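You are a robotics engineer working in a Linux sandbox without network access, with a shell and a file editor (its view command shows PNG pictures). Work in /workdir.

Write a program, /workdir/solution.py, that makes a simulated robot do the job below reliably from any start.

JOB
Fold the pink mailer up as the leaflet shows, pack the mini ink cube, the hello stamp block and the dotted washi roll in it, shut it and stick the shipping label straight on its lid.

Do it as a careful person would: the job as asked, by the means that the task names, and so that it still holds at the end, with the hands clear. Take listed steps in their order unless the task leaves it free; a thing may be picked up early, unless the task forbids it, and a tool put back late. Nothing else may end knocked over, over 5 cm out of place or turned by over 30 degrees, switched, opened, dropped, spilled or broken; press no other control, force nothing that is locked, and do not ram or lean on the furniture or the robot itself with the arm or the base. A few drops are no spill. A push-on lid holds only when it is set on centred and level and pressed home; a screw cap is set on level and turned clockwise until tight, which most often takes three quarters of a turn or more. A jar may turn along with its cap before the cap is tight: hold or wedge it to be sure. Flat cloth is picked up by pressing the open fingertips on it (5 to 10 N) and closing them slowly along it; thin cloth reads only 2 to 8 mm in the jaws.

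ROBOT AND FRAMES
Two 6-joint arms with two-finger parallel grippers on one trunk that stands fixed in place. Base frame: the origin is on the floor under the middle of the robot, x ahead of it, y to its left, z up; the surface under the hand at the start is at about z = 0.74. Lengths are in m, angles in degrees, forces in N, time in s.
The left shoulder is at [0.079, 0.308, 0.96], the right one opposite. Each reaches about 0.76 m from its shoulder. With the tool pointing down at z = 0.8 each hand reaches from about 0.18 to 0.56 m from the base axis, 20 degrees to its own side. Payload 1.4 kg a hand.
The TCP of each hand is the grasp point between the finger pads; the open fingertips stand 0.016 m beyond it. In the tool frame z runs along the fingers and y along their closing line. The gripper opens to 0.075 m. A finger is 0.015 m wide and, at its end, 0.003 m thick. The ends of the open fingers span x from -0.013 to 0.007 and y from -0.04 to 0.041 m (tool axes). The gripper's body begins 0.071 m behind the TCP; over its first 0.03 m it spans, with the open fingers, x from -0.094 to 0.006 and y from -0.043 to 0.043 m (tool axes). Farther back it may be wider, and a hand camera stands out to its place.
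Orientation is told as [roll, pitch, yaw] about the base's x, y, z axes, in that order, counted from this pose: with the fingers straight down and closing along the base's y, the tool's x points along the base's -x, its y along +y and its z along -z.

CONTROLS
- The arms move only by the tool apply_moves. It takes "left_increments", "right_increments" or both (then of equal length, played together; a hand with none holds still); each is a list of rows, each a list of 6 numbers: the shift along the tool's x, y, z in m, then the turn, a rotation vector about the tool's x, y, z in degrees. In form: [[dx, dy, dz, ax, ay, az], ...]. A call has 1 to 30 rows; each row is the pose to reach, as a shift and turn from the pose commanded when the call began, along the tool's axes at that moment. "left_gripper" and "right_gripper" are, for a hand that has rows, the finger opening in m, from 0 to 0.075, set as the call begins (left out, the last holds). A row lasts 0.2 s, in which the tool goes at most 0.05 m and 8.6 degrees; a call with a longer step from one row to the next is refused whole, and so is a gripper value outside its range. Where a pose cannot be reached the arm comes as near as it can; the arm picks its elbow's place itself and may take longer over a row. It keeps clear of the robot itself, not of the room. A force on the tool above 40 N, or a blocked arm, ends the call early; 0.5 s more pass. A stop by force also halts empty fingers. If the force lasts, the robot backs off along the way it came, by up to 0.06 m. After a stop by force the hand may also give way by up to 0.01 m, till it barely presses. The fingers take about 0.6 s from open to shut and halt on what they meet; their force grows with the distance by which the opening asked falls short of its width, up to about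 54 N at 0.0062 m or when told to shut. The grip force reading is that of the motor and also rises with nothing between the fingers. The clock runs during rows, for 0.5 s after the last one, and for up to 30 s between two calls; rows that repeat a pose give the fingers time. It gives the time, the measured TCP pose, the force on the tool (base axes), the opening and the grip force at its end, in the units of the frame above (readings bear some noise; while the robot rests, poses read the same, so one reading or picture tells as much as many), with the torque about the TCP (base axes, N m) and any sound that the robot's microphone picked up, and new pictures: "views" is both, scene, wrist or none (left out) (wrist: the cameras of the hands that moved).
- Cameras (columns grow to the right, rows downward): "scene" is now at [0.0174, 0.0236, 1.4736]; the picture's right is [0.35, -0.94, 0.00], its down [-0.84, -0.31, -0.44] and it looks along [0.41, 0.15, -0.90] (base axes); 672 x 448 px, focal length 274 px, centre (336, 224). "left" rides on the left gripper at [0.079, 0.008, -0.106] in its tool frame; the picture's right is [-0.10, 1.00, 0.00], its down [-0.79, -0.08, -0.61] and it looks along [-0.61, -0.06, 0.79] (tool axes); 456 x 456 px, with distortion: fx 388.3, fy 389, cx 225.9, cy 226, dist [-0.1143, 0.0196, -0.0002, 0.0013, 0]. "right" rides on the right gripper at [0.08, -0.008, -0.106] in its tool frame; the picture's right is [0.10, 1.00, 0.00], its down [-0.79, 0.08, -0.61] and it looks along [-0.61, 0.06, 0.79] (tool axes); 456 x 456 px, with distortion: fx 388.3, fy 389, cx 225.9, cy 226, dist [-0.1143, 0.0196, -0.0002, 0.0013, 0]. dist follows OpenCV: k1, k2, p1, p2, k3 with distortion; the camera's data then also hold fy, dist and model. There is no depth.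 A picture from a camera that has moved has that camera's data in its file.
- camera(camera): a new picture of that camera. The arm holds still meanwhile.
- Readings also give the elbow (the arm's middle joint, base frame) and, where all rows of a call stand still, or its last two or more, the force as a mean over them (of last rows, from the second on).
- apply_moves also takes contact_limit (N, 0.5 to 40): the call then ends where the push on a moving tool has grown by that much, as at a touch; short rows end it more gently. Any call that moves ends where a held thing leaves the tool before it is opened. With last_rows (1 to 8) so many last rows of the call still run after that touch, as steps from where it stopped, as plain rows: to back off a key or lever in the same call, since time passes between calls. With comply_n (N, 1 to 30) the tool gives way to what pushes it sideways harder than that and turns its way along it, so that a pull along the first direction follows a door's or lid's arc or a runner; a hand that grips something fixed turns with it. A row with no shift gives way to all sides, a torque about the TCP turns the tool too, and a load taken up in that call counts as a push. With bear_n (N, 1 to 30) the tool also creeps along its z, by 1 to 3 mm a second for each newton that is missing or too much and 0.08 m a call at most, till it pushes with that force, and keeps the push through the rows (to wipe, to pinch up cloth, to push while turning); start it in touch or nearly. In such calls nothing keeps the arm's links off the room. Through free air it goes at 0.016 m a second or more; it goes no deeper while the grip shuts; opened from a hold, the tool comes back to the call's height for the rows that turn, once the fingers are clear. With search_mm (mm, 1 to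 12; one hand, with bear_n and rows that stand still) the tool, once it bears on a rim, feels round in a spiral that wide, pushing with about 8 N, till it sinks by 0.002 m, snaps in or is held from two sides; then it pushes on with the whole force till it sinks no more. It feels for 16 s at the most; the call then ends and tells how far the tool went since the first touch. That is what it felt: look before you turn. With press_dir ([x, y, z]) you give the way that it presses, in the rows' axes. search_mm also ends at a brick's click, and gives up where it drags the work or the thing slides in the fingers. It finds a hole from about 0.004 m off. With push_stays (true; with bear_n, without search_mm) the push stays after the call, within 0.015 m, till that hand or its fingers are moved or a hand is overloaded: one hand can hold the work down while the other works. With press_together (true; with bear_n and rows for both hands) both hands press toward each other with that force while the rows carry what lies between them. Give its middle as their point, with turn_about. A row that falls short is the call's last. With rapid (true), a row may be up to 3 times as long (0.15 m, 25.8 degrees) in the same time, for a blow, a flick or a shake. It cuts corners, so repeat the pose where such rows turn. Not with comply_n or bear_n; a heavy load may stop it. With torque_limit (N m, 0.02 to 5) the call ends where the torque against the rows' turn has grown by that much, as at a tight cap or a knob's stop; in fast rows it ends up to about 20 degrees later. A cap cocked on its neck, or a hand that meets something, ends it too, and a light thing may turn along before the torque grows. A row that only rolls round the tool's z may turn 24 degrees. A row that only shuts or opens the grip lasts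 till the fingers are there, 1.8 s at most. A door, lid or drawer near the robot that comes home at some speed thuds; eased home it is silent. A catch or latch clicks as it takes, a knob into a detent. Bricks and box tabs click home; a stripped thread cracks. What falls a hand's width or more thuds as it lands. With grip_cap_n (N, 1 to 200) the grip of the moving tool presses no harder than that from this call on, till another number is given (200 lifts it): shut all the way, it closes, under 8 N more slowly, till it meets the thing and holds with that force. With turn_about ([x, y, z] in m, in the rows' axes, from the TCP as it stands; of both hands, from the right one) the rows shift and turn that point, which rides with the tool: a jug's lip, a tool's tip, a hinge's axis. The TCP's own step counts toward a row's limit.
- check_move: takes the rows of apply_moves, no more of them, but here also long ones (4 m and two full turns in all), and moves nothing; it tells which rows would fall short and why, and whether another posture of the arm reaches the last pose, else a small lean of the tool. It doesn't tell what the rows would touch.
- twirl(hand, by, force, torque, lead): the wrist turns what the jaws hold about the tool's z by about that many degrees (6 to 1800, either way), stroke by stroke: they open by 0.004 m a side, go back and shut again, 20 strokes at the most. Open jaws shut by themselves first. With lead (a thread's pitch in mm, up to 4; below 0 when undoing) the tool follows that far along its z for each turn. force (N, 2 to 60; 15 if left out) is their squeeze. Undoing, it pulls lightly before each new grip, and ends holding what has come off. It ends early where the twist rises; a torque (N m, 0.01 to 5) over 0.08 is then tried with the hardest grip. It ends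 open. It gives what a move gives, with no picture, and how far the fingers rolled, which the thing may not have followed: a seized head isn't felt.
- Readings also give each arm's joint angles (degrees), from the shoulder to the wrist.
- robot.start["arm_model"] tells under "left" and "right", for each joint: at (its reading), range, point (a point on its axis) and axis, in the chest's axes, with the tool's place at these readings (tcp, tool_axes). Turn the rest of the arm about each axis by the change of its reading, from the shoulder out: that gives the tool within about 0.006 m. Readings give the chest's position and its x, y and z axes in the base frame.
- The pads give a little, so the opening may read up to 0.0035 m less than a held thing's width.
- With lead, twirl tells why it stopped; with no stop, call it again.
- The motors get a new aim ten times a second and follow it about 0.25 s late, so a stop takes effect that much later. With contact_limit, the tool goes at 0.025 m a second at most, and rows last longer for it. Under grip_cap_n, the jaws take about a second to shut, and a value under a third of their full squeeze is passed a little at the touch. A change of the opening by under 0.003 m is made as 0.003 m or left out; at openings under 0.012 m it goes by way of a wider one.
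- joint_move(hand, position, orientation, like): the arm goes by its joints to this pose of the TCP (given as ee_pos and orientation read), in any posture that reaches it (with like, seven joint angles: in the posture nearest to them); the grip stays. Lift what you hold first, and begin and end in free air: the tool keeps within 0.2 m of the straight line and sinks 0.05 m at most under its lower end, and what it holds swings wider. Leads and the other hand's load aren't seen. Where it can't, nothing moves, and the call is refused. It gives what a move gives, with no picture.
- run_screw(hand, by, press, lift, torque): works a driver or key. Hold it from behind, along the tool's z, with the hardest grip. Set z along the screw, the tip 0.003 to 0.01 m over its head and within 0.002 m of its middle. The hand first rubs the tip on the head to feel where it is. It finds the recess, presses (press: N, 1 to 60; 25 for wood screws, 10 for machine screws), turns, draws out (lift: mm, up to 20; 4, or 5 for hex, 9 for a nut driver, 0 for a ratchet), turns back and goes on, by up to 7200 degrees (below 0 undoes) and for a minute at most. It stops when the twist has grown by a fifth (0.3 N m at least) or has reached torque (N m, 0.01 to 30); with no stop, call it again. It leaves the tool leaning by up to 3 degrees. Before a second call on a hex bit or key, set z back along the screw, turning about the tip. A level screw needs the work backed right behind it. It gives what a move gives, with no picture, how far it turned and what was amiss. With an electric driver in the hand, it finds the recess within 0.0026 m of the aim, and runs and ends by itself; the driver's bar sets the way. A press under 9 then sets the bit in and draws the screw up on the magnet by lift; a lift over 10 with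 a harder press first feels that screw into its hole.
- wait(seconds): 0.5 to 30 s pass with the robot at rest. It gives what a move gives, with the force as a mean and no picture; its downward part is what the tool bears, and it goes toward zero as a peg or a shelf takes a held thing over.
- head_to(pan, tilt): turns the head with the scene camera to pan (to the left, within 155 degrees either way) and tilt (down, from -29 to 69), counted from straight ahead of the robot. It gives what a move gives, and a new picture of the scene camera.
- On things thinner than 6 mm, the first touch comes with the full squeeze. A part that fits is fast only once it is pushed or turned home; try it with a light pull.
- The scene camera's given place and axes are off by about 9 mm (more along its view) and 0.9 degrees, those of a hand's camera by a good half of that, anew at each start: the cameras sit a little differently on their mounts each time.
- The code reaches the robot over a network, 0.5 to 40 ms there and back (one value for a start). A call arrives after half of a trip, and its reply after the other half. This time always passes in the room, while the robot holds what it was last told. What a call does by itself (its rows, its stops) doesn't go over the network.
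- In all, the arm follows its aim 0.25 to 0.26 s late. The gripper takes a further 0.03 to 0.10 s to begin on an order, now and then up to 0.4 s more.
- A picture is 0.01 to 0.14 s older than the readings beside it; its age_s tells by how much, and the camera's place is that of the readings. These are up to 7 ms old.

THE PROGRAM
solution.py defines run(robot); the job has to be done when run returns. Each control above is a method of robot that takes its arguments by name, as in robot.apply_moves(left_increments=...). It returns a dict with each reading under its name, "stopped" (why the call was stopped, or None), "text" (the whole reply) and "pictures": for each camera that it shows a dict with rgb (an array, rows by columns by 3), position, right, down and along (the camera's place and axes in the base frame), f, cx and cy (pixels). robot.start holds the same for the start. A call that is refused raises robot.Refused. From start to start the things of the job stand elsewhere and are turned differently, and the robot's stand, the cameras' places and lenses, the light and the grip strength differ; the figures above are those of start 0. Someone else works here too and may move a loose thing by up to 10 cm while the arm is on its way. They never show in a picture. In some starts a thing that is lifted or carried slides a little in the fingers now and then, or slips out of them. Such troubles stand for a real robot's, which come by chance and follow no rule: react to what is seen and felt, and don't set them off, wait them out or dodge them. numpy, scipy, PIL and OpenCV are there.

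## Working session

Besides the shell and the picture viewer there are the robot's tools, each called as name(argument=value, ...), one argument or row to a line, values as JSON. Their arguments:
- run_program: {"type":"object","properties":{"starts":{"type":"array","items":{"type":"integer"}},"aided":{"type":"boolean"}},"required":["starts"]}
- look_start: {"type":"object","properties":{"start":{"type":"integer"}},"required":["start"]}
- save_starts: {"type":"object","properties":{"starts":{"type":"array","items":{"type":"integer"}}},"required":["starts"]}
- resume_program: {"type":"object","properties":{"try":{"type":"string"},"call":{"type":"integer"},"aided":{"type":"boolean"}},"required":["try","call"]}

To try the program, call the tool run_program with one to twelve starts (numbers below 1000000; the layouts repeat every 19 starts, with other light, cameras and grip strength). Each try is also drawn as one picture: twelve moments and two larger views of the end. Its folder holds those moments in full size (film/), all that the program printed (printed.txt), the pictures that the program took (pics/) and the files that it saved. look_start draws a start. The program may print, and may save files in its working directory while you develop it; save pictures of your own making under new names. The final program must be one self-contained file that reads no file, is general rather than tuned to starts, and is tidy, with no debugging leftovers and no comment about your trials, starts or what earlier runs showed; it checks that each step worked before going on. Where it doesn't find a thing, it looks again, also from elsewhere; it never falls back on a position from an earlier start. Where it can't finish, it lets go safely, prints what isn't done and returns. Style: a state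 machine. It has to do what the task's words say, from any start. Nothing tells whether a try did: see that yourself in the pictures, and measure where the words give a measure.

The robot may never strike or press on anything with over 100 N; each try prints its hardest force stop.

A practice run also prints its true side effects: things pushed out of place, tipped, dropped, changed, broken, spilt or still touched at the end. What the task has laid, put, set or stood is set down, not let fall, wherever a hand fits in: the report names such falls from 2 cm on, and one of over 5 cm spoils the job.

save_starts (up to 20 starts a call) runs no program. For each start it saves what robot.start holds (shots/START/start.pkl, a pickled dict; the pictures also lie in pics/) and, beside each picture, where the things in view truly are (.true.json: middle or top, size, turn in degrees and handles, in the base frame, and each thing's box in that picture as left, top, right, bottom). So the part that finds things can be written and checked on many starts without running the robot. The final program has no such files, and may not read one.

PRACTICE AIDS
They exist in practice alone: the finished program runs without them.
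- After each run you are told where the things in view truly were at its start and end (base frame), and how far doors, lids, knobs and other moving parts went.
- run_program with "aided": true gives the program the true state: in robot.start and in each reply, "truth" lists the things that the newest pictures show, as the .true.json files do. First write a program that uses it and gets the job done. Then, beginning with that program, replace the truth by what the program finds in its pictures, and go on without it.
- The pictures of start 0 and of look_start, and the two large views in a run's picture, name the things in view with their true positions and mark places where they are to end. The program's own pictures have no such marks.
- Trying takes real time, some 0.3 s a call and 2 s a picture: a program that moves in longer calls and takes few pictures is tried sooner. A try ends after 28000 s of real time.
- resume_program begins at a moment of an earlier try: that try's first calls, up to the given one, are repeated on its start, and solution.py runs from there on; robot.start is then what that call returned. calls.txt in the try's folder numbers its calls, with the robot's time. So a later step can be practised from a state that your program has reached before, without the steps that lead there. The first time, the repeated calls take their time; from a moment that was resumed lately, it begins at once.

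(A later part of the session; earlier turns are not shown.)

View /workdir/tmp/m.png

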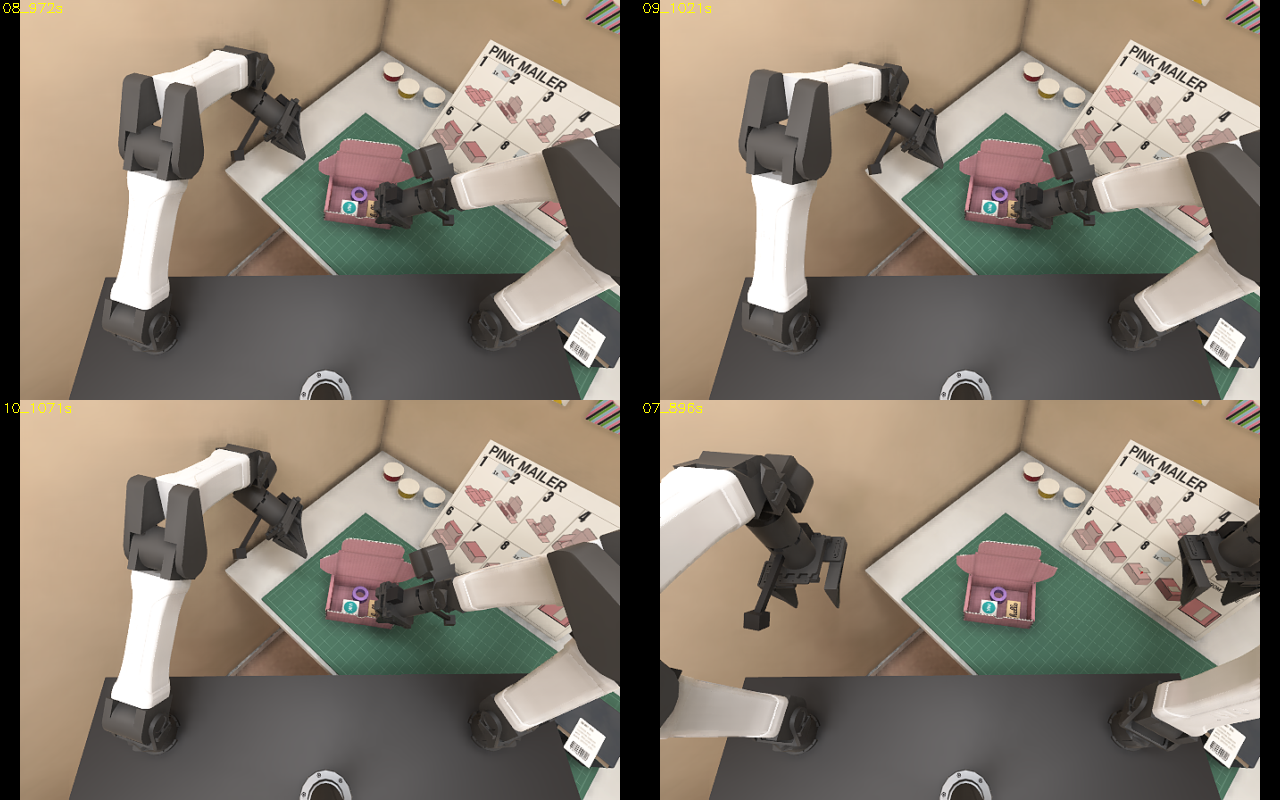

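```bash
cd /workdir && cat > dev/wall.py <<'E'
"""wall.py RUN.START CKCALL : least wall distance of goal / actual arm per stroke"""
import sys; sys.path.insert(0,'dev')
from at import *
import builtins
np.set_printoptions(precision=1,suppress=True,linewidth=200)
run=sys.argv[1]; job=job_at(run,int(sys.argv[2])); M=inverse(job.room.mat)
last=None
for n,w,h,a,q,wf in moves(rundir(run)):
    a=unplain(a)
    def far(q):
        c=true_chain(h,q,job.tracker.errors(h)); p=place(M,np.vstack(arm_lumps(h,c,0)))
        return np.abs(p[:,1]).max()
    g,r=far(a.goal),far(q)
    if max(g,r)>float(sys.argv[3]): sys.stdout.write(f"{n} {w} {h} goal {g:.0f} actual {r:.0f}\n")
E
dev/py dev/wall.py 105.181 657 555; cat dev/dry.py | head -80
```

```text
425 travel/travel left goal 568 actual 569
438 tuck_back_ear/bend_far left goal 567 actual 568
442 travel/travel left goal 567 actual 569
669 travel/travel left goal 584 actual 574
685 fold_wing/bend_far left goal 582 actual 574
689 recover/back_off left goal 572 actual 569
690 recover/back_off left goal 610 actual 576
707 travel/travel left goal 581 actual 574
720 fold_wing/bend_far left goal 580 actual 574
724 recover/back_off left goal 572 actual 570
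725 recover/back_off left goal 610 actual 576
742 travel/travel left goal 565 actual 566
756 fold_wing/bend_far left goal 579 actual 573
760 recover/back_off left goal 572 actual 569
761 recover/back_off left goal 610 actual 576
778 travel/travel left goal 579 actual 573
793 fold_wing/bend_far left goal 579 actual 573
797 recover/back_off left goal 571 actual 570
798 recover/back_off left goal 610 actual 576
803 give_up/back_off left goal 572 actual 569
806 travel/travel left goal 571 actual 571
"""dry.py LAYOUT.. : the program on ideal arms and ideal sight; reports tight reach / clearance"""
import lib; from lib import *; from lay import LAY
lib._print=lambda *a,**k:OUT.append('!! '+' '.join(map(str,a))); OUT=[]; LOW=[]; REC=[]
import builtins,os
def reply_for(qs,gaps):
    r={'stopped':None,'time':0}
    for h,q in qs.items():
        P=Chain(h,q).pose; r[h+'_ee_pos']=(place(P,-16*EZ)+749*EZ)/1000; r[h+'_orientation']=Rotation.from_matrix(P[:3,:3]@DOWN).as_euler('xyz',degrees=True)
        r[h+'_joint angles']=np.insert(q,2,0); r[h+'_finger_gap']=gaps[h]/1000; r[h+'_grasp_force']=7
    return r
class Fake:
    Refused=KeyError
    def __init__(s): s.q={h:solve_arm(h,stance((270,330*SIDE[h],200),180))[0] for h in HANDS}; s.g={h:75 for h in HANDS}; s.start=reply_for(s.q,s.g)
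    def __getattr__(s,n): return lambda **k:reply_for(s.q,s.g)
def dry(lay,dpose=(0,0,0)):
    F=Fake(); job=Job(F); room=job.room; tr=job.tracker; L=LAY[lay]; W={}; OUT.clear()
    lab=lying(*L['shipping label']); room.mat=lying(*L['green project mat']) if 'green project mat' in L else lab@frame((-17,315,0)); room.label.pose=lab
    for t in room.items: x,y,a=L[THINGS[t.tint]]; t.pose=lying(x,y,a-90)
    room.furnish(); tr.put_box(*L['pink mailer'],1,1)
    fx=room.fixed; m=place(inverse(room.mat),fx); plate=(fx[:,0]<153)&(fx[:,2]>54)&(np.abs(fx[:,1])<426); parts={'plate':fx[plate],'leaf':fx[(m[:,0]>232)&~plate],'feeder':fx[(m[:,0]<=232)&~plate]}
    Body.view=lambda s,n:None; Body.settle=lambda *a,**k:None; Body.get_in_step=lambda *a:None; Room.sees=lambda r,t,v:not(t is r.label and F.g[job.worker.name]<5)
    def look(s,hands=HANDS,bent=None):
        for c,a in (bent or {}).items(): tr.expect(c,a)
        return [None]*3
    Room.look=look
    def note(k,v,lim):
        key=f'{job.state}/{names()} {k}'
        if v<min(lim,W.get(key,99)): W[key]=v
    def names():
        f=sys._getframe(); o=[]
        while f:
            if f.f_globals is lib.__dict__: o.append(f.f_code.co_name)
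            f=f.f_back
        o=o[::-1]; return o[2]+('>' if 'travel' in o else '')
    def play(s,paths,pushes=None,grips=None,**o):
        F.g.update(grips or {})
        for h,p in paths.items():
            ot=OTHER[h]; P=dict(parts,hh=skin(arm_lumps(ot,s.chain(ot,F.q[ot]),F.g[ot]),16)); qs=list(p)[::-2]
            if job.state not in('make_room','pack'):
                P['item']=np.vstack([t.points() for t in room.items])
                if job.state not in('square_up','take_label'):
                    for q in qs: c=place(inverse(tr.box)@s.chain(h,q).pose,hand_shape(h,round(F.g[h]))[2]); LOW.extend(c[c[:,2]<24])
            if '>' not in names() and job.state not in('make_room','square_up','take_label') and names()not in('pick','put_aside'): REC.append((job.state+'/'+names(),h,[inverse(tr.box)@s.chain(h,q).pose for q in list(p)[::-4]],F.g[h]))
            for k,pts in P.items():
                for q in qs:
                    ch=s.chain(h,q); low=place(ch.pose,hand_shape(h,round(F.g[h]))[2][16:])[:,2].min(); ch.pose[2,3]+=500; ch.points[:,2]+=500
                    note(h[0]+'-'+k,clearance(h,ch,F.g[h],pts+500*EZ),12 if k=='plate' else 5); note(h[0]+'-mat',low,5)
            for q in qs: note(h[0]+'-room',solve_arm(h,Chain(h,q).pose)[1],3.1)
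            pu=np.atleast_2d((pushes or {}).get(h,np.zeros(3))).astype(float)
            for i in range(len(p)-1,-1,-2):
                if norm(pu[min(i,len(pu)-1)])<2.5: continue
                ch=Chain(h,p[i]+give_for(h,p[i],pu[min(i,len(pu)-1)])); note(h[0]+'-CMDplate',clearance(h,ch,F.g[h],parts['plate']),14); note(h[0]+'-CMDhh',clearance(h,ch,F.g[h],P['hh']),4)
            F.q[h]=s.arms[h].goal=p[-1]
        s.reply=reply_for(F.q,F.g)
    Body.play=play
    def grip(s,h,gap,**k):
        s.clicked=True; f=sys._getframe(1).f_locals; F.g[h]=gap or (2*f['item'].half[1] if 'item' in f else 2); s.reply=reply_for(F.q,F.g)
    Body.grip=grip
    job.state='make_room'; t0=time.time(); last=plan_of(tr.box); ip=[t.pose for t in room.items]
    while job.state and not job.failures and job.state not in os.environ.get('UNTIL','finish').split(','):
        st_=job.state; job.step()
        if norm(plan_of(tr.box)-last)>1: last=plan_of(tr.box); OUT.append(f'drag{last.round()}')
        for i,t in enumerate(room.items):
            if t.pose is not ip[i] and not is_packed(t,tr.box): ip[i]=t.pose; OUT.append(f'{t.tint}{plan_of(t.pose).round()}')
        if job.state=='stand_ear' and any(dpose): tr.put_box(*(plan_of(tr.box)+dpose),1,1)
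    builtins.print(lay,re.sub(r'\. *|(?<=\[) +',' ',' '.join(OUT)).replace('!! The mailer is folded, packed, shut and labelled ','OK'),'|',', '.join(f'{k} {v:.0f}' for k,v in W.items()),'%.0fs'%(time.time()-t0),flush=True)
    return job
if __name__=='__main__':
    for a in sys.argv[1:]: v=list(map(int,a.split(','))); dry(v[0],v[1:] or (0,0,0))
    if os.environ.get('ZONE'):
        c=np.array(LOW); builtins.print([(x,int(np.abs(c[(c[:,0]>=x)&(c[:,0]<x+30),1]).max(initial=0))) for x in range(-180,330,30)])
```

```bash
cd /workdir && dev/py - <<'E'
import sys; sys.path.insert(0,'dev')
from mv import *
np.set_printoptions(precision=1,suppress=True,linewidth=200)
for r in ('105.188','105.191'):
  for n,w,h,a,q,wf in moves(rundir(r)):
    if 'fold_wing' in w:
        a=unplain(a)
        print(r,n,h[0],'goal',a.goal.round(),'dq',q-a.goal-a.give(),'push',a.push.round(1))
E
for r in 105.188 105.191 105.192; do G='bend_far.*[lr]w:' W=120 dev/lg $r 480 900; done; G=bend_far W=120 dev/lg 105.181 700 800
```

```text
105.188 549 r goal [18. 49. 76. 42. 37. 11.] dq [ 0.  -0.3  0.6 -0.4  0.   0.2] push [0. 0. 0.]
105.188 550 r goal [19. 42. 91. 33. 36. 12.] dq [-0.5  0.4 -1.  -1.3  0.9  0. ] push [-2.6  0.7 -0. ]
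105.188 551 r goal [ 20.  35. 107.  12.  35.  20.] dq [-0.5  0.1 -0.2 -0.3  1.1  0. ] push [-1.5  2.3 -0. ]
105.188 552 r goal [ 29.  22. 131. -26.  56.  32.] dq [-0.4 -0.2  0.4  0.9  1.1 -0.3] push [ 0.3  2.2 -0. ]
105.188 553 r goal [ 44.  17. 135. -33.  92.  30.] dq [ 0.1  0.2  0.7  1.9  1.  -0.1] push [ 1.3  1.7 -0. ]
105.188 554 r goal [ 55.  23. 122. -19. 120.  27.] dq [ 0.2  0.1  0.2  1.2 -0.6 -0.1] push [2.  0.8 0. ]
105.188 556 r goal [13. 44. 84. 46. 36.  3.] dq [-0.4 -0.1  0.3  0.1 -0.2 -0.5] push [0. 0. 0.]
105.188 580 l goal [ -4.  47.  81.  64.  40. -17.] dq [ 0.1  0.3  0.1  0.3  0.3 -0. ] push [0. 0. 0.]
105.188 581 l goal [ -5.  41.  93.  60.  39. -20.] dq [-0.4 -0.1 -0.6 -1.4  0.1 -0.4] push [-2.6 -0.9 -0. ]
105.188 582 l goal [ -5.  34. 107.  47.  35. -17.] dq [-0.4  0.  -0.5 -0.4  0.8 -0.6] push [-1.3 -2.3  0. ]
105.188 583 l goal [ -0.  12. 141.  -7.  41.   8.] dq [-0.4 -0.  -0.   0.4  0.7 -0.3] push [ 0.4 -2.2  0. ]
105.188 584 l goal [ 16.  -0. 157. -33.  75.  18.] dq [-0.4  0.5  0.4  1.1  0.4 -0.2] push [ 1.5 -1.6  0. ]
105.188 585 l goal [ 34.   2. 152. -31. 109.  17.] dq [-0.1  0.1  0.7  1.  -0.4 -0.3] push [ 2.1 -0.7  0. ]
105.188 587 l goal [-10.  45.  83.  72.  42. -27.] dq [ 0.  -0.   0.1 -0.2 -0.2 -0.1] push [0. 0. 0.]
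105.191 479 r goal [ 8. 45. 85. 48. 38. -1.] dq [ 0.3 -0.1  0.4 -0.4  0.1  0.4] push [0. 0. 0.]
105.191 480 r goal [ 8. 38. 98. 41. 37. -2.] dq [-0.2 -0.2  0.  -2.6  0.4  0.4] push [-2.6  0.9 -0. ]
105.191 481 r goal [  9.  31. 113.  22.  35.   5.] dq [-0.6 -0.1  0.1 -0.3  1.2 -0.3] push [-1.4  2.3 -0. ]
105.191 482 r goal [ 17.  14. 140. -23.  52.  24.] dq [-0.3  0.2  0.2  0.6  0.6  0. ] push [0.4 2.2 0. ]
105.191 483 r goal [ 35.   7. 148. -35.  89.  25.] dq [-0.3 -0.1  0.3  2.1  0.5 -0.5] push [1.4 1.7 0. ]
105.191 484 r goal [ 48.  13. 138. -25. 119.  24.] dq [0.4 0.3 0.1 1.3 0.1 0.1] push [2.1 0.7 0. ]
105.191 486 r goal [  3.  41.  89.  55.  39. -11.] dq [-0.1  0.1  0.4 -0.7 -0.4  0.1] push [0. 0. 0.]
105.191 510 l goal [ 8. 51. 74. 60. 37. -3.] dq [ 0.2  0.3  0.3 -0.1  0.2  0.2] push [0. 0. 0.]
105.191 511 l goal [ 7. 44. 88. 53. 36. -4.] dq [-0.5 -0.2 -0.5 -1.7  0.2 -0.1] push [-2.6 -0.7 -0. ]
105.191 512 l goal [  8.  36. 104.  36.  33.   2.] dq [-0.3 -0.2 -0.1 -1.   1.1 -0.1] push [-1.5 -2.2 -0. ]
105.191 513 l goal [ 14.  18. 135. -15.  46.  23.] dq [-0.1 -0.   0.1  0.8  0.9 -0.2] push [ 0.3 -2.2 -0. ]
105.191 514 l goal [ 30.   9. 147. -32.  81.  26.] dq [-0.2  0.2  0.6  1.5  0.6 -0.4] push [ 1.3 -1.7 -0. ]
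105.191 515 l goal [ 44.  13. 138. -25. 113.  23.] dq [ 0.3 -0.   0.6  0.9 -0.1 -0.2] push [ 2.  -0.8  0. ]
105.191 517 l goal [  2.  47.  79.  66.  38. -12.] dq [-0.3 -0.2 -0.   0.4  0.2 -0.4] push [0. 0. 0.]
[550] bend_far r[37 -109 99] e[-2 0.8 -0.6] F[-2 0 0] g0.0/41 W15/4 front:91 lbe:90 ro:90 rbe:90 rw:18 :T364,87,2 z1 t1 
[551] bend_far r[15 -95 98] e[-2.8 2 0.9] F[-1 1 0] g0.0/40 W15/3 rw:55
[552] bend_far r[17 -74 104] e[2.6 -0.9 1.9] F[0 3 -0] g0.0/39 W13/5 front:90 back:91 rw:89 :T364,87,2 teal:345,116,12,2
[553] bend_far r[22 -56 103] e[1.4 -1.9 -0.5] F[1 2 0] g0.0/40 W13/5 back:89 lid:-3 rbe:89 rw:124
[554] bend_far r[41 -39 107] e[4.2 1 4 ] F[1 0 0] g0.0/40 W14/5 back:88 lid:-5 lbe:89 ro:89 rw:159 tan:350,55,12,1
[556] bend_far r[53 -151 112] e[-0.7 -2.1 0.1] F[0 1 -0] g0.0/40 W17/6 back:89 rw:95 teal:346,116,12,2
[581] bend_far l[35 109 102] e[-4.7 -0.5 1.4] F[-2 -1 -1] g0.0/44 W7/13 front:91 lbe:90 lw:18 rbe:90 :T359,87,3 z1 t1 te
[582] bend_far l[15 97 99] e[-3.2 -1.3 2.1] F[-1 -2 -0] g0.0/44 W6/15 lo:90 lw:55 :T359,87,3 z2 t1
[583] bend_far l[15 73 104] e[0.6 -0.7 2.1] F[0 -2 -0] g0.0/44 W5/13 front:90 back:94 lw:92 :T359,87,3 z1 t0 teal:341,11
[584] bend_far l[23 55 104] e[2.5 0.6 1 ] F[-0 -1 1] g0.0/44 W3/13 back:89 lid:-3 lw:125 rbe:89 :T359,87,3 tan:345,55,12
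[585] bend_far l[40 39 107] e[3.5 -0.3 3.9] F[2 -1 -0] g0.0/44 W6/12 back:88 lid:-5 lo:89 lw:158
[587] bend_far l[54 147 111] e[-0.1 -1.5 -0.4] F[-0 0 0] g0.0/44 W9/14 back:89 lo:90 lw:94 :T359,87,2
[480] bend_far r[34 -106 100] e[-4.7 3.1 0.2] F[-2 -0 0] g0.0/40 W12/1 front:91 lbe:90 rbe:90 rw:20 :T366,3,-2 z2 t1 tea
[481] bend_far r[13 -97 97] e[-5 0.2 0.2] F[-0 2 -0] g0.0/40 W12/6 front:90 rw:54 :T366,3,-2 z1 t1 purple:395,10,13,126 
[482] bend_far r[15 -72 103] e[0.4 1.2 1.5] F[0 1 0] g0.0/40 W11/5 back:94 rw:91 :T366,3,-1 z1 t0 teal:349,32,12,89 tan:
[483] bend_far r[24 -55 106] e[3.4 -1.1 3.2] F[2 2 -1] g0.0/40 W11/4 back:89 lid:-3 lbe:89 rw:123 :T366,3,-1 teal:350,32
[484] bend_far r[40 -37 107] e[3.5 2.2 3.8] F[1 0 0] g0.0/41 W11/6 lid:-5 ro:89 rw:158 tan:351,-28,12,-1
[486] bend_far r[53 -148 110] e[-0.4 1.4 -1.6] F[-0 -0 1] g0.0/40 W10/7 rbe:89 rw:94
[511] bend_far l[36 108 102] e[-3.4 -1.4 1.4] F[-2 -1 -0] g0.0/45 W7/11 front:91 lbe:90 lw:16 rbe:90 :T362,3,-1 z2 t1 te
[512] bend_far l[15 95 99] e[-2.7 -2.7 1.7] F[-1 -1 0] g0.0/46 W4/10 lw:56 :T362,3,-1 z2 t2 teal:346,32,13,89 t2 tan:348
[513] bend_far l[14 72 103] e[-0.2 -1.7 1.3] F[0 -1 0] g0.0/45 W4/11 front:90 back:92 lid:1 lw:93 :T362,3,-1 z1 t0 teal:
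[514] bend_far l[23 55 104] e[2.1 0.8 1.2] F[1 -1 0] g0.0/45 W2/12 back:89 lid:-3 lbe:89 lw:125 rbe:89 :T362,3,-1 tan:34
[515] bend_far l[40 38 108] e[3.4 -1.6 5.3] F[2 -1 -1] g0.0/45 W5/9 back:88 lid:-5 lo:89 lw:159
[517] bend_far l[53 150 112] e[-0.7 1.5 0.9] F[0 -1 -1] g0.0/45 W2/10 back:89 lid:-2 lo:90 lw:95
[536] bend_far r[36 -109 100] e[-2.9 0.6 -0.2] F[-2 0 0] g0.0/42 W17/8 front:91 lbe:90 rbe:90 rw:18 :T348,93,1 z1 t1 tea
[537] bend_far r[13 -97 98] e[-4.8 1 0.5] F[-1 2 0] g0.0/42 W16/3 front:90 back:92 rw:56 :T348,93,1 z1 t0 teal:327,121,1
[538] bend_far r[15 -73 103] e[0.3 0.6 1.4] F[0 2 -0] g0.0/42 W16/3 back:90 rw:92 :T348,93,1 tan:344,63,12,-179 purple:3
[539] bend_far r[22 -56 105] e[1.5 -1.7 1.5] F[2 3 -1] g0.0/41 W14/6 back:89 lid:-3 lbe:89 rw:124 purple:372,102,11,126
[540] bend_far r[40 -39 107] e[3.8 0.8 3.9] F[1 1 -0] g0.0/42 W14/5 back:88 lid:-5 rw:159
[542] bend_far r[53 -148 115] e[-0.4 0.5 3.3] F[0 1 -1] g0.0/42 W16/5 back:89 ro:89 rw:94 :T348,94,1
[564] bend_far l[35 108 102] e[-5 -1.3 1.7] F[-2 -1 -0] g0.0/42 W6/15 front:91 lbe:90 lw:18 rbe:90 :T349,93,1 z2 t1 teal
[565] bend_far l[15 97 98] e[-3.1 -1.1 0.9] F[-1 -2 -0] g0.0/42 W9/15 lw:54 tan:344,63,14,-180 t1
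[566] bend_far l[14 73 104] e[-0.3 -1 2.2] F[0 -2 -1] g0.0/42 W5/15 front:90 back:92 lid:1 lw:93 :T349,93,1 z1 t0 teal:3
[567] bend_far l[23 55 106] e[1.8 0.5 2.6] F[2 -3 -1] g0.0/42 W3/14 back:89 lid:-3 lbe:89 lw:125 rbe:89 :T349,93,1 teal:
[568] bend_far l[40 37 109] e[3.9 -2.6 5.9] F[2 -1 -1] g0.0/42 W4/13 back:88 lid:-5 lo:89 lw:160
[569] bend_far l[38 38 104] e[1.2 -1.3 0.8] F[0 0 1] g0.0/42 W3/13 lw:156
[571] bend_far l[55 148 111] e[0.7 -0.7 -0.7] F[-0 -0 0] g0.0/42 W4/14 back:89 lw:92
[710] bend_far l[58 108 103] e[-1.2 -0.5 1.3] F[0 0 -0] g0.0/42 W5/13 back:91 lo:90
[711] bend_far l[11 100 93] e[-13.2 -4.7 -4.1] F[0 0 1] g0.0/41 W9/12 back:88 lw:44
[712] bend_far l[11 100 93] e[-12.8 -4.1 -4.4] F[1 1 2] g0.0/41 W2/13 
[713] bend_far l[12 101 94] e[-11.4 -3.4 -3.5] F[2 1 2] g0.0/41 W2/12 
[714] bend_far l[11 82 95] e[-2.9 0.1 -6 ] F[1 -0 2] g0.0/42 W7/12 back:89 lw:69 :T365,-97,-10 z1 t0 teal:352,-70,12,170
[715] bend_far l[18 60 93] e[-2 4.7 -9.9] F[0 0 3] g0.0/42 W6/12 lw:104 :T365,-97,-10 tan:344,-131,12,-10 purple:391,-98
[716] bend_far l[19 58 97] e[-1 2.8 -6.2] F[1 -0 3] g0.0/42 W6/12 lid:-11 lw:105 :T365,-97,-10 z1 t0 tan:344,-132,13,-10
[717] bend_far l[48 35 121] e[11.6 -4.8 18.1] F[2 -1 -1] g0.0/41 W5/12 lid:0 lo:89 lw:54 :T365,-98,-10 tan:345,-132,12,-
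[718] bend_far l[41 39 108] e[4.7 -0.5 5.1] F[1 -0 -0] g0.0/42 W4/13 back:90
[720] bend_far l[49 143 114] e[-4.8 -6.2 2.1] F[1 1 0] g0.0/42 W12/12 back:89 lw:28 teal:351,-70,12,170 tan:344,-132,12,
[745] bend_far l[32 109 101] e[0.6 0.6 2.9] F[0 -0 -1] g0.0/40 W3/11 back:88 lw:35 :T364,-98,-10 z1 t0 tan:344,-132,12,-
[746] bend_far l[4 88 93] e[-11 -3.6 -5.3] F[0 -0 2] g0.0/40 W7/12 back:92 lw:64 tan:344,-132,13,-10
[747] bend_far l[6 89 94] e[-9.4 -3.4 -4.6] F[1 0 2] g0.0/39 W5/12 back:90
[748] bend_far l[9 89 95] e[-6.5 -3.5 -3.6] F[2 0 2] g0.0/39 W4/12 back:89 lw:65 :T364,-98,-10 tan:344,-132,12,-10 purpl
[749] bend_far l[12 74 96] e[-2.3 1 -6.2] F[1 -0 2] g0.0/40 W4/12 lw:84 :T365,-98,-10 teal:352,-71,12,170 tan:345,-133,1
[750] bend_far l[18 58 95] e[-3.1 3.8 -8.6] F[1 -0 2] g0.0/39 W4/11 lw:108
[751] bend_far l[20 56 98] e[-0.9 1.9 -5.5] F[1 -0 3] g0.0/39 W4/11 back:87 lw:109 :T365,-98,-10 z1 t0 tan:345,-133,13,-
[752] bend_far l[48 35 121] e[11.3 -4.7 17.7] F[2 -1 -1] g0.0/39 W5/11 back:89 lid:0 lw:56 :T365,-99,-10 tan:345,-134,12
[753] bend_far l[44 39 113] e[7.7 -0.4 9.6] F[1 -0 -1] g0.0/39 W5/12 
[754] bend_far l[40 41 103] e[3.5 1.8 0.4] F[-1 0 -0] g0.0/40 W1/12 back:90
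[756] bend_far l[50 143 112] e[-3.5 -6.1 0.8] F[0 1 0] g0.0/39 W12/11 back:89 lw:21 :T365,-99,-10 z1 t0 tan:345,-134,13,
[781] bend_far l[58 108 102] e[-1.4 -0.4 0.5] F[0 0 0] g0.0/40 W5/10 back:90 lo:90
[782] bend_far l[12 101 95] e[-13 -3.9 -2.3] F[0 -0 1] g0.0/39 W9/12 back:91 lw:44
[783] bend_far l[12 101 95] e[-13 -3.8 -2.8] F[1 0 1] g0.0/40 W6/12 
[784] bend_far l[13 101 95] e[-12.8 -3.8 -2.7] F[2 1 1] g0.0/39 W3/12 
[785] bend_far l[10 91 95] e[-5.3 -0.7 -3.1] F[1 -1 1] g0.0/39 W2/14 back:87 lw:59 teal:353,-72,12,170 tan:346,-135,12,-
[786] bend_far l[10 73 96] e[-4.3 0 -5.6] F[1 -1 2] g0.0/40 W5/13 lw:83
[787] bend_far l[17 55 95] e[-3.8 0.9 -8.5] F[-0 1 3] g0.0/40 W5/12 lid:-8 lw:109 tan:346,-135,12,-11
[788] bend_far l[18 55 96] e[-2.9 1.2 -7.5] F[0 0 4] g0.0/39 W5/12 back:88 lid:-9 :T366,-101,-11 z1 t0 teal:353,-73,12,1
[789] bend_far l[27 49 112] e[5.7 -4.4 8.7] F[1 -0 2] g0.0/40 W4/13 back:87 lw:91 :T367,-101,-11 tan:346,-136,12,-11 pur
[790] bend_far l[48 37 118] e[11 -3 15.1] F[1 -0 -0] g0.0/39 W4/11 back:89 lid:1 lw:55
[791] bend_far l[42 42 107] e[5.4 2.2 4 ] F[0 -0 -0] g0.0/40 W4/13 
[793] bend_far l[50 143 114] e[-4.2 -5.5 2.7] F[1 1 -0] g0.0/39 W9/13 lw:27 :T366,-101,-10 tan:346,-136,12,-10
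```

```bash
cd /workdir && sed -n 1,75p src/20_mailer.py; grep -n "def stance" -A14 src/*.py; grep -n "def hand_shape" -B22 -A32 src/10_geometry.py
```

```text
# ---------------------------------------------------------------------------------------------
# The mailer. Its frame lies on the mat under the middle of its floor, x towards the lid, y left.

CARD = 2.7
HALF_DEPTH, HALF_WIDTH, WALL = 51.5, 83.2, 53.1
EAR_HINGE, TOP_HINGE, INNER_HINGE, INNER_END = 80.0, 136.3, 143.2, 194.1
LID_HINGE, FLAP_HINGE, FLAP_END, WING_HINGE = 104.6, 204.2, 251.0, 71.9
LOCKED_SIDE = {"outer": 90, "top": 81, "inner": 98, "front ear": 89.5, "back ear": 89.5}
TUCKED = 62.0  # the least angle at which an ear counts as folded in
FLAP_INSIDE = 70.0  # the lid rests beyond this angle only with its flap behind the front wall
INSIDE = ("ear", "inner", "wing", "flap")  # the panels that end up hidden
SPRUNG_SIDE = {**LOCKED_SIDE, "outer": 50, "top": 51, "inner": 62}


class Panel:
    """A stiff part of the blank: its outline as it lies flat and the crease that it hangs on."""

    def __init__(self, parent, pivot, axis, outline, holes=()):
        self.parent = parent
        self.pivot, self.axis = vec(*pivot, CARD / 2), vec(*axis, 0)
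        self.outline = np.array(outline, float)
        self.holes = [np.array(hole, float) for hole in holes]

    def covers(self, points):
        a, b = self.outline, np.roll(self.outline, -1, axis=0)
        x, y = points[:, :1], points[:, 1:2]
        meets = a[:, 0] + (y - a[:, 1]) * (b[:, 0] - a[:, 0]) / (b[:, 1] - a[:, 1] + 1e-12)
        return (((a[:, 1] > y) != (b[:, 1] > y)) & (x < meets)).sum(axis=1) % 2 == 1

    def rim(self, step=3.0):
        """Points along the panel's edges, each with the edge's outward normal."""
        rows = []
        for index, loop in enumerate([self.outline] + self.holes):
            outward = np.sign(cv2.contourArea(loop.astype(np.float32), oriented=True)) * (-1 if index else 1)
            for a, b in zip(loop, np.roll(loop, -1, axis=0)):
                length, way = norm(b - a), unit(b - a)
                count = int((length - 2) / step)
                for k in range(count):
                    point = a + way * (1.5 + (k + 0.5) / count * (length - 3))
                    rows.append([*point, outward * way[1], -outward * way[0]])
        return np.array(rows)

    def face(self, step=9.0):
        """Points spread over the panel."""
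        low, high = self.outline.min(axis=0), self.outline.max(axis=0)
        points = lattice(*(np.linspace(a + 1, b - 1, int((b - a) / step) + 2) for a, b in zip(low, high)))
        points = points[self.covers(points)]
        return np.c_[points, np.full(len(points), CARD / 2)]


def make_panels():
    def both_halves(half):
        return half + [(x, -y) for x, y in half[::-1] if y]

    d, w = HALF_DEPTH, HALF_WIDTH
    slot = np.array([(-10.5, 75.4), (10.5, 75.4), (10.5, 79.8), (-10.5, 79.8)])
    ear = np.array([(54.6, 80), (54.5, 122.5), (58.5, 127.1), (86.5, 127.1), (101, 102), (102.3, 80)])
    wing = np.array([(107.3, 71.9), (108.9, 80.1), (113.7, 89.2), (123.2, 99), (135.1, 107.6), (149.3, 115.8),
                     (182.4, 115.8), (197.7, 71.9)])
    outer = np.array([(-52.6, w), (-53, TOP_HINGE), (53, TOP_HINGE), (52.6, w)])
    top = np.array([(-48.7, TOP_HINGE), (-48.7, INNER_HINGE), (48.7, INNER_HINGE), (48.7, TOP_HINGE)])
    inner = np.array([(-48.7, INNER_HINGE), (-45.8, INNER_END), (-9.5, INNER_END), (-8, 197.3), (8, 197.3),
                      (9.5, INNER_END), (45.8, INNER_END), (48.7, INNER_HINGE)])
    front = [(-93.3, 0), (-94.5, 5.2), (-98.8, 9.5), (-104.3, 10.8), (-104.3, 80), (-d, 80)]
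    flap = [(FLAP_HINGE, 67.4), (229.6, 67.5), (237.6, 65.6), (244.7, 60.8), (249.2, 53.9), (FLAP_END, 45.8)]
    panels = {
        "floor": Panel(None, (0, 0), (0, 0), both_halves([(-d, w), (d, w)]), [slot, slot * (1, -1)]),
        "front": Panel("floor", (-d, 0), (0, 1), both_halves(front)),
        "back": Panel("floor", (d, 0), (0, -1), both_halves([(d, 80), (LID_HINGE, 80)])),
        "lid": Panel("back", (LID_HINGE, 0), (0, -1), both_halves([(LID_HINGE, 71.9), (FLAP_HINGE, 71.9)])),
        "flap": Panel("lid", (FLAP_HINGE, 0), (0, -1), both_halves(flap)),
    }
    for side, s in SIDE.items():
        panels[side + " outer"] = Panel("floor", (0, s * w), (s, 0), outer * (1, s))
        panels[side + " top"] = Panel(side + " outer", (0, s * TOP_HINGE), (s, 0), top * (1, s))
src/10_geometry.py:129:def stance(point, camera_side, *leans, at=(0, 0, 0)):
src/10_geometry.py-130-    """A hand pose with the tool's point `at` on a point: fingers down and camera to a compass side,
src/10_geometry.py-131-    then the wrist leant by each (angle, compass side) in turn."""
src/10_geometry.py-132-    rotation = turn((camera_side + 180) * EZ) @ DOWN
src/10_geometry.py-133-    for lean, towards in leans:
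src/10_geometry.py-134-        rotation = turn(lean * vec(-sin(towards), cos(towards), 0)) @ rotation
src/10_geometry.py-135-    return frame(point, rotation) @ frame(-vec(*at))
src/10_geometry.py-136-
src/10_geometry.py-137-
src/10_geometry.py-138-def to_world(position):
src/10_geometry.py-139-    return 1000 * np.asarray(position, float) - MAT_HEIGHT * EZ
src/10_geometry.py-140-
src/10_geometry.py-141-
src/10_geometry.py-142-# ---------------------------------------------------------------------------------------------
src/10_geometry.py-143-# Kinematics. A hand's pose has the tool's axes and its origin midway between the fingers' ends.
```

```bash
cd /workdir && cat dev/lg | head -30; grep -n "^\[67[2-9]\]" runs/105_start181/printed.txt | cut -c1-150; grep -n "^\[58[0-5]\]" runs/105_start188/printed.txt | cut -c1-150
```

```text
#!/bin/bash
# lg RUN[.START] [FROM TO] : log lines of calls FROM..TO;  without a range: troubles (S=1: all states)
r=${1%.*}; s=$([[ $1 == *.* ]] && echo start${1#*.} || echo '*')
for d in /workdir/runs/$(printf %03d $((10#$r)))_$s; do
if [ -z "$2" ]; then echo -n "${d##*start}: "; if [ -n "$S" ]; then grep -E '^(==|!!)|Error' $d/log.txt; else grep -E '^(==|!!)|Error' $d/log.txt | grep -B1 -E '^!!|Error' | grep -v '^--'; fi | sed -E 's/^== //; s/ (l|r)(eft|ight) f0/ \1/; s/ t=([0-9]+)[.0-9]*//; s/^!! [a-z_]+: /!/' | cut -c1-${W:-170} | tr '\n' ';' | cut -c1-1200; echo; [ -n "$E" ] && tail -1 $d/log.txt | cut -c1-330
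else awk -v a=$2 -v b=${3:-99999} '{ if (match($0,/^\[[0-9]+\]/)) n=substr($0,2,RLENGTH-2)+0; if (n>=a && n<=b) print }' $d/log.txt | grep -E "${G:-.}" | grep -vE "${V:-settle}" | sed -E 's/^(\[[0-9]+\] )[a-z_]+\//\1/' | cut -c1-${W:-170}; fi; done; true
```

```bash
cd /workdir && grep -n "truth" dev/harness.py | head -20; grep -h "^\[67[2-9]\]" runs/105_start181/log.txt | cut -c1-140;  grep -h "^\[58[0-5]\]" runs/105_start188/log.txt | cut -c1-140
```

```text
25:    def __init__(s,robot,n=0): s._r=robot; s.n=n; s.start=robot.start; s.Refused=robot.Refused; s.truth=robot.start.get('truth'); s.t=0
28:            s.n+=1; o=getattr(s._r,name)(**kw); s.truth=o.get('truth'); s.t=o.get('time',s.t)
29:            odd={k:v for k,v in o.items() if not any(w in k for w in('left_','right_','joints allow','chest','head pan','text','time','pictures','truth','taken','so far')) and v}
34:def truth_now():
35:    T={t['name']:t for t in G['spy'].truth or []}
61:    n=G['spy'].n; T,A=truth_now(); sd=np.sqrt(np.diag(self.cover))
62:    pickle.dump(dict(tr=pre,post=plain(self),views=plain(views),a=a,k=k,truth=G['spy'].truth),open(f'u{n:04d}.pkl','wb'))
94:    b=job.body; B=inverse(job.tracker.box); T,A=truth_now(); m=T.get('pink mailer')
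114:        n=G['spy'].n; t=truth_now()[0].get(THINGS[self.tint]); pickle.dump(dict(view=plain(view),a=a,thing=self.tint,self=pre),open(f'f{n:04d}{self.tint}.pkl','wb'))
118:def ang(n): return truth_now()[1].get(n,np.nan)
[672] fold_wing/bend_far l[74 102 101] e[1.1 -0.9 0 ] F[-0 1 0] g0.0/40 W9/12 
[673] fold_wing/bend_far l[36 108 99] e[-3.8 -1.1 -0.8] F[-2 -0 0] g0.0/40 W10/15 front:91 lbe:90 lw:18 rbe:90 :T364,-94,-9 z2 t1 teal:351,-
[674] fold_wing/bend_far l[11 100 90] e[-6.8 2.1 -7.1] F[-0 -2 1] g0.0/40 W8/15 lw:41
[675] fold_wing/bend_far l[11 99 91] e[-6.9 1.6 -6.5] F[0 -2 2] g0.0/40 W4/15 lw:42 purple:391,-96,13,-144 t1
[676] fold_wing/bend_far l[12 99 91] e[-5.7 1.3 -6.3] F[1 -2 3] g0.0/40 W5/14 lw:43 :T364,-94,-9 z1 t1
[677] fold_wing/bend_far l[12 75 93] e[-2 1.9 -8.4] F[1 -1 3] g0.0/39 W6/15 front:90 lfe:90 lbe:89 lw:79 :T365,-95,-9 z1 t1 teal:353,-69,13,
[678] fold_wing/bend_far l[13 73 96] e[-1 -0.2 -6.1] F[0 -0 4] g0.0/40 W5/14 lw:82 teal:352,-69,12,171 t1
[679] fold_wing/bend_far l[18 56 96] e[-3.2 1.8 -7.1] F[1 -0 3] g0.0/40 W6/11 back:86 lid:-9 lw:107 :T365,-95,-9 z1 t0 teal:352,-69,12,171 t
[580] fold_wing/bend_far l[71 103 99] e[-2.4 0.7 -2.2] F[1 0 1] g0.0/44 W7/13 back:88
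[581] fold_wing/bend_far l[35 109 102] e[-4.7 -0.5 1.4] F[-2 -1 -1] g0.0/44 W7/13 front:91 lbe:90 lw:18 rbe:90 :T359,87,3 z1 t1 teal:341,116
[582] fold_wing/bend_far l[15 97 99] e[-3.2 -1.3 2.1] F[-1 -2 -0] g0.0/44 W6/15 lo:90 lw:55 :T359,87,3 z2 t1
[583] fold_wing/bend_far l[15 73 104] e[0.6 -0.7 2.1] F[0 -2 -0] g0.0/44 W5/13 front:90 back:94 lw:92 :T359,87,3 z1 t0 teal:341,116,12,2 tan
[584] fold_wing/bend_far l[23 55 104] e[2.5 0.6 1 ] F[-0 -1 1] g0.0/44 W3/13 back:89 lid:-3 lw:125 rbe:89 :T359,87,3 tan:345,55,12,1 purple:
[585] fold_wing/bend_far l[40 39 107] e[3.5 -0.3 3.9] F[2 -1 -0] g0.0/44 W6/12 back:88 lid:-5 lo:89 lw:158
```

```bash
cd /workdir && cp -r src old/src_105b && dev/py - <<'E'
import sys; sys.path.insert(0,'dev')
from ed import *
redef("def fold_wing(", '''def fold_wing(hand):
    start = hand.angle("wing")

    def pose(wing):
        lean, towards = between(wing, (0, 52, 82), (50, 56, 84), (90, 58, 105), (120, 58, 135), (160, 58, 165))
        sway = min(0.6 * max(wing - start, 0), np.interp(wing, (20, 50, 90, 160), (12, 10, 0, -5.5)))  # the lid gives way
        point = on("left wing", (LID_HINGE + 50, WING_HINGE + 33, -6), back=90, lid=sway, left_wing=wing)
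        return stance(point, 170, (lean, towards))

    def push(wing):
        return *(-np.interp(wing, (0, 15, 60, 90), (0, 2.9, 2.9, 2.4)) * polar(wing)), 0

    bend_far(hand, pose, push, start - 5, 160, (-5, 32, 20))
''')
sub("BOOTH_WALLS = 578.0","BOOTH_WALLS = 574.0")
sub("+ 380 - BOOTH_WALLS","+ 390 - BOOTH_WALLS")
sub('''            self.body.move(self.name, here @ frame(-48 * EZ), speed=40)
''','''            ways = [shifted(here @ frame((up - 48) * EZ), up * EZ) for up in (0, 24, 48)]
            free = (way for way in ways if self.room.allows(self.name, [way], self.gap(), self.room.fixed))
            self.body.move(self.name, next(free, ways[-1]), speed=40)
''')
E
dev/py dev/build.py lib >/dev/null; dev/py dev/dry.py 10; dev/py dev/build.py dev until=tuck_flap fail=2 from=105.181:657
```

```text
10 purple[ 293 -463 -75 ] tan[ 228 -500 45 ] teal[ 228 -415 90 ] drag[338 -96 -9 ] drag[362 -92 -9 ] drag[386 -80 0 ] tan[ 342 -122 -9 ] | raise_lid/swing_lid> r-leaf -2, raise_lid/swing_lid r-leaf -1, stand_back/bend_back_wall_over r-leaf 1, first_back_ear/tuck_back_ear> r-leaf 3, first_back_ear/tuck_back_ear r-leaf 0, pack/pick> r-plate 9, pack/pick r-plate 7, pack/carry r-plate 6, wing/fold_wing> l-feeder 3, wing/fold_wing l-feeder 4, wing/hold_front_wall> l-feeder 4, take_label/travel> r-room 3, take_label/move r-feeder 4 28s
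```

resume_program(
  try="105_start181",
  call=657,
  aided=true,
)

```text
start 181: the program ran to its end; ended at 1047 s after 97 calls; force stops 0; side effects: km box front is still touched; picture: runs/106_start181/film.png
truly, at the start (base frame, m): pink mailer middle [0.254, -0.219, 0.75], turned -132.0 degrees; mini ink cube middle [0.367, 0.056, 0.758], turned -145.0 degrees; pink mailer inside top [0.257, -0.221, 0.752], turned -132.0 degrees; hello stamp block middle [0.507, -0.019, 0.758], turned 69.0 degrees; dotted washi roll middle [0.536, -0.205, 0.757], turned -79.0 degrees; shipping label middle [0.038, -0.501, 0.824], turned -135.0 degrees; pink mailer left front ear middle [0.265, -0.091, 0.75], turned to -0.0 degrees (shut 90.0, open 0.0); pink mailer left inner wall middle [0.366, -0.093, 0.75], turned to -0.0 degrees (shut 90.0, open 0.0); pink mailer left wall top middle [0.347, -0.114, 0.75], turned to -0.0 degrees (shut 90.0, open 0.0); pink mailer left outer wall middle [0.327, -0.136, 0.75], turned to 0.0 degrees (shut 90.0, open 0.0); pink mailer front wall middle [0.196, -0.167, 0.75], turned to 0.0 degrees (shut 90.0, open 0.0); pink mailer right lid wing middle [0.309, -0.39, 0.75], turned to 0.0 degrees (shut 90.0, open 0.0); mailer leaflet middle [0.481, -0.501, 0.873], turned -135.0 degrees; pink mailer right back ear middle [0.243, -0.346, 0.75], turned to 0.0 degrees (shut 90.0, open 0.0); pink mailer left back ear middle [0.379, -0.193, 0.75], turned to 0.0 degrees (shut 90.0, open 0.0); pink mailer lid middle [0.37, -0.321, 0.75], turned to -0.0 degrees (shut 90.0, open 0.0)
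truly, at the end (base frame, m): pink mailer middle [0.372, -0.089, 0.75], turned -96.0 degrees; mini ink cube middle [0.356, -0.063, 0.761], turned 174.0 degrees; pink mailer inside top [0.376, -0.089, 0.752], turned -96.0 degrees; hello stamp block middle [0.353, -0.125, 0.761], turned -7.0 degrees; dotted washi roll middle [0.398, -0.089, 0.76], turned -142.0 degrees; shipping label middle [0.038, -0.501, 0.824], turned -135.0 degrees; pink mailer front wall middle [0.32, -0.083, 0.777], turned to 90.0 degrees (shut 90.0, open 0.0); pink mailer left wall top middle [0.381, -0.009, 0.804], turned to 79.5 degrees (shut 90.0, open 0.0); pink mailer left inner wall middle [0.38, -0.013, 0.779], turned to 99.6 degrees (shut 90.0, open 0.0); pink mailer left outer wall middle [0.381, -0.006, 0.777], turned to 89.6 degrees (shut 90.0, open 0.0); pink mailer right lid wing middle [0.399, -0.163, 0.855], turned to 93.0 degrees (shut 90.0, open 0.0); pink mailer left lid wing middle [0.415, -0.022, 0.855], turned to 93.1 degrees (shut 90.0, open 0.0); pink mailer back wall middle [0.423, -0.095, 0.777], turned to 89.2 degrees (shut 90.0, open 0.0); pink mailer right wall top middle [0.363, -0.169, 0.804], turned to 79.7 degrees (shut 90.0, open 0.0); pink mailer lid middle [0.426, -0.095, 0.853], turned to -1.5 degrees (shut 90.0, open 0.0); pink mailer right back ear middle [0.392, -0.172, 0.776], turned to 89.4 degrees (shut 90.0, open 0.0)
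truly, parts that move: pink mailer left front ear turns from 90 (shut) to 0 (open) degrees: -0 at the start, -0 to 154.1 on the way, 89.4 at the end; pink mailer left inner wall turns from 90 (shut) to 0 (open) degrees: -0 at the start, -0 to 110.5 on the way, 99.6 at the end; pink mailer left wall top turns from 90 (shut) to 0 (open) degrees: -0 at the start, -0.2 to 98.6 on the way, 79.5 at the end; pink mailer left outer wall turns from 90 (shut) to 0 (open) degrees: 0 at the start, -0.1 to 90.5 on the way, 89.6 at the end; pink mailer front wall turns from 90 (shut) to 0 (open) degrees: 0 at the start, 0 to 91.4 on the way, 90 at the end; pink mailer right lid wing turns from 90 (shut) to 0 (open) degrees: 0 at the start, 0 to 156.6 on the way, 93 at the end; pink mailer right back ear turns from 90 (shut) to 0 (open) degrees: 0 at the start, -14.7 to 154.6 on the way, 89.4 at the end; pink mailer left back ear turns from 90 (shut) to 0 (open) degrees: 0 at the start, -14.7 to 157.9 on the way, 89.5 at the end
wing: the card did not follow the finger
```

```bash
cd /workdir && G='bend_far|==|!!|travel l' W=120 dev/lg 106 657 900
```

```text
[658] travel l[-0 225 126] e[-0.2 -0.3 0.9] F[0 0 -0] g74.8/0 W5/1 front:87 back:89 lid:1 flap:1 lo:90 lt:80 li:100 lfe:
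[669] travel l[65 132 126] e[-1.1 0.8 1.2] F[0 -1 -0] g0.0/40 W2/12 purple:390,-96,12,-144
[672] bend_far l[70 101 104] e[-1.2 1.5 -0.8] F[0 -0 0] g0.0/40 W1/9 lo:90
[673] bend_far l[37 104 103] e[-3.9 -1.9 -0.2] F[-2 -0 0] g0.0/40 W11/10 front:91 lbe:90 lw:15 rbe:90 :T364,-94,-9 z2 t2
[674] bend_far l[20 95 100] e[-0.4 -0.4 -0.3] F[-1 -2 0] g0.0/40 W8/12 lw:47 :T363,-94,-9 z3 t2 purple:389,-95,15,-144 t
[675] bend_far l[29 82 105] e[11.1 7.6 0.5] F[-1 -4 -0] g0.0/40 W6/11 lw:62 :T363,-94,-9 z2 t2 purple:389,-95,14,-144 t2
[676] bend_far l[28 79 106] e[10 5.2 0.8] F[-2 -4 0] g0.0/40 W6/11 lw:70 :T363,-94,-9 z3 t2 purple:389,-96,15,-144 t2
[677] bend_far l[17 74 104] e[-1.1 -0.7 -0.8] F[-2 -3 0] g0.0/40 W3/10 front:90 lw:89 :T363,-94,-9 z2 t2 tan:343,-129,13
[678] bend_far l[19 50 105] e[-5.1 -6.4 -1.4] F[-0 0 1] g0.0/40 W3/10 front:89 lid:-3 lw:128 rbe:89 :T363,-94,-9 teal:35
[679] bend_far l[22 52 107] e[-1.9 -4.5 1 ] F[1 -0 1] g0.0/39 W1/12 
[680] bend_far l[41 42 110] e[2.5 -1.4 3.6] F[2 -1 -0] g0.0/40 W8/10 back:88 lid:-6 lbe:89 lw:156
[682] bend_far l[53 139 125] e[-1.1 2 1 ] F[0 -1 -1] g0.0/40 W9/11 back:89 lid:-2 lo:89 lw:93 :T363,-95,-9
== 685 wing right f0 t=943.3
[692] travel l[-50 40 183] e[1.4 -0.3 -1.6] F[-0 1 1] g33.9/0 W6/3 
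[693] travel l[-53 40 83] e[-1.3 -0.1 -0.7] F[0 0 0] g33.9/0 W2/3 
[705] bend_far r[68 -101 100] e[-3.1 -1.5 -4.6] F[1 -0 1] g0.0/42 W11/4 
[706] bend_far r[36 -104 105] e[-5.1 1.7 1.7] F[-2 1 -0] g0.0/41 W11/7 front:91 lbe:90 rbe:90 rw:14 :T367,-95,-9 z2 t2 t
[707] bend_far r[22 -94 102] e[1.4 1.2 1.4] F[-2 1 0] g0.0/42 W11/9 rw:45 :T367,-94,-9 z2 t2
[708] bend_far r[36 -81 108] e[17.2 -6.7 3.2] F[-2 4 -0] g0.0/42 W12/8 rw:50
[709] bend_far r[35 -81 107] e[16.2 -6.4 2.6] F[-3 4 -0] g0.0/41 W12/6 purple:392,-96,14,-144 t2
[710] bend_far r[32 -80 107] e[14.1 -5.9 1.8] F[-4 5 -0] g0.0/42 W12/9 rw:53
[711] bend_far r[40 -73 108] e[15.9 -16.6 1.9] F[-3 6 0] g0.0/42 W13/8 lid:9 rw:73 :T369,-93,-8 z2 t1 teal:354,-67,13,17
[712] bend_far r[38 -73 108] e[14 -16.6 2.3] F[-1 9 -3] g0.0/42 W12/7 lid:10 :T369,-93,-8 z2 t2 teal:354,-66,13,173 t2 t
[713] bend_far r[38 -73 108] e[13.8 -16.2 2.4] F[-2 10 -3] g0.0/41 W12/8 lid:11
[714] bend_far r[48 -68 107] e[9.8 -25 0.6] F[-3 7 -1] g0.0/41 W12/11 front:90 back:91 lid:6 rw:102 :T372,-91,-6 z1 t0 t
[715] bend_far r[48 -67 107] e[9.5 -23.8 0.7] F[-3 7 -1] g0.0/41 W13/9 rw:107 :T372,-90,-6 z1 t0 teal:356,-65,12,175 pur
[716] bend_far r[47 -66 107] e[8.8 -22.5 0.8] F[-4 8 -1] g0.0/42 W12/11 lid:7 rw:112 :T372,-90,-5 z1 t0 teal:356,-64,12,
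[718] bend_far r[53 -138 123] e[-0.7 -1.3 -1.3] F[0 1 0] g0.0/42 W12/6 front:91 lid:1 ro:89 rw:66 :T372,-87,-6 teal:356,
!! wing: the card did not follow the finger
== 718 wing right f1 t=997.0
[728] travel l[-51 42 83] e[0.1 1.9 -1.2] F[0 -0 0] g33.6/0 W5/2 
[740] bend_far r[69 -100 101] e[-2.5 -1.5 -3.8] F[1 -0 1] g0.0/36 W11/4 
[741] bend_far r[27 -103 104] e[-14.1 2.5 0.9] F[-0 0 0] g0.0/37 W12/6 
[742] bend_far r[28 -104 103] e[-13.2 1.6 -0.9] F[1 0 0] g0.0/37 W11/1 
[743] bend_far r[33 -104 101] e[-7.8 2.1 -2.5] F[1 -1 1] g0.0/37 W11/5 
[744] bend_far r[19 -91 103] e[-2.1 5.2 2.8] F[-0 -1 1] g0.0/37 W12/6 
[745] bend_far r[23 -73 108] e[4.3 1.8 3.1] F[-0 0 1] g0.0/37 W12/5 rw:94
[746] bend_far r[29 -57 113] e[5.3 -0.2 7.3] F[4 4 -3] g0.0/37 W11/4 back:89 lid:-4 rbe:89 rw:127
[747] bend_far r[27 -55 112] e[2.6 1.8 5.9] F[3 3 -3] g0.0/36 W10/2 rw:126
[748] bend_far r[40 -41 108] e[2 2 1.6] F[1 -0 1] g0.0/37 W11/5 lid:-5 rw:157
[750] bend_far r[55 -136 127] e[1.1 0.7 2.4] F[-0 1 -1] g0.0/37 W10/5 lid:-2 rw:93 :T372,-89,-6 tan:353,-125,12,-7
== 753 END tuck_flap t=1046.3
```

```bash
cd /workdir && dev/py - <<'E'
import sys; sys.path.insert(0,'dev')
from ed import *
sub("(LID_HINGE + 50, WING_HINGE + 33, -6)","(LID_HINGE + 47, WING_HINGE + 37, -6)")
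sub("(0, 2.9, 2.9, 2.4)","(0, 2.7, 2.7, 2.2)")
E
dev/py dev/build.py dev until=tuck_flap fail=2 from=105.181:657
```

```text
(no output)
```

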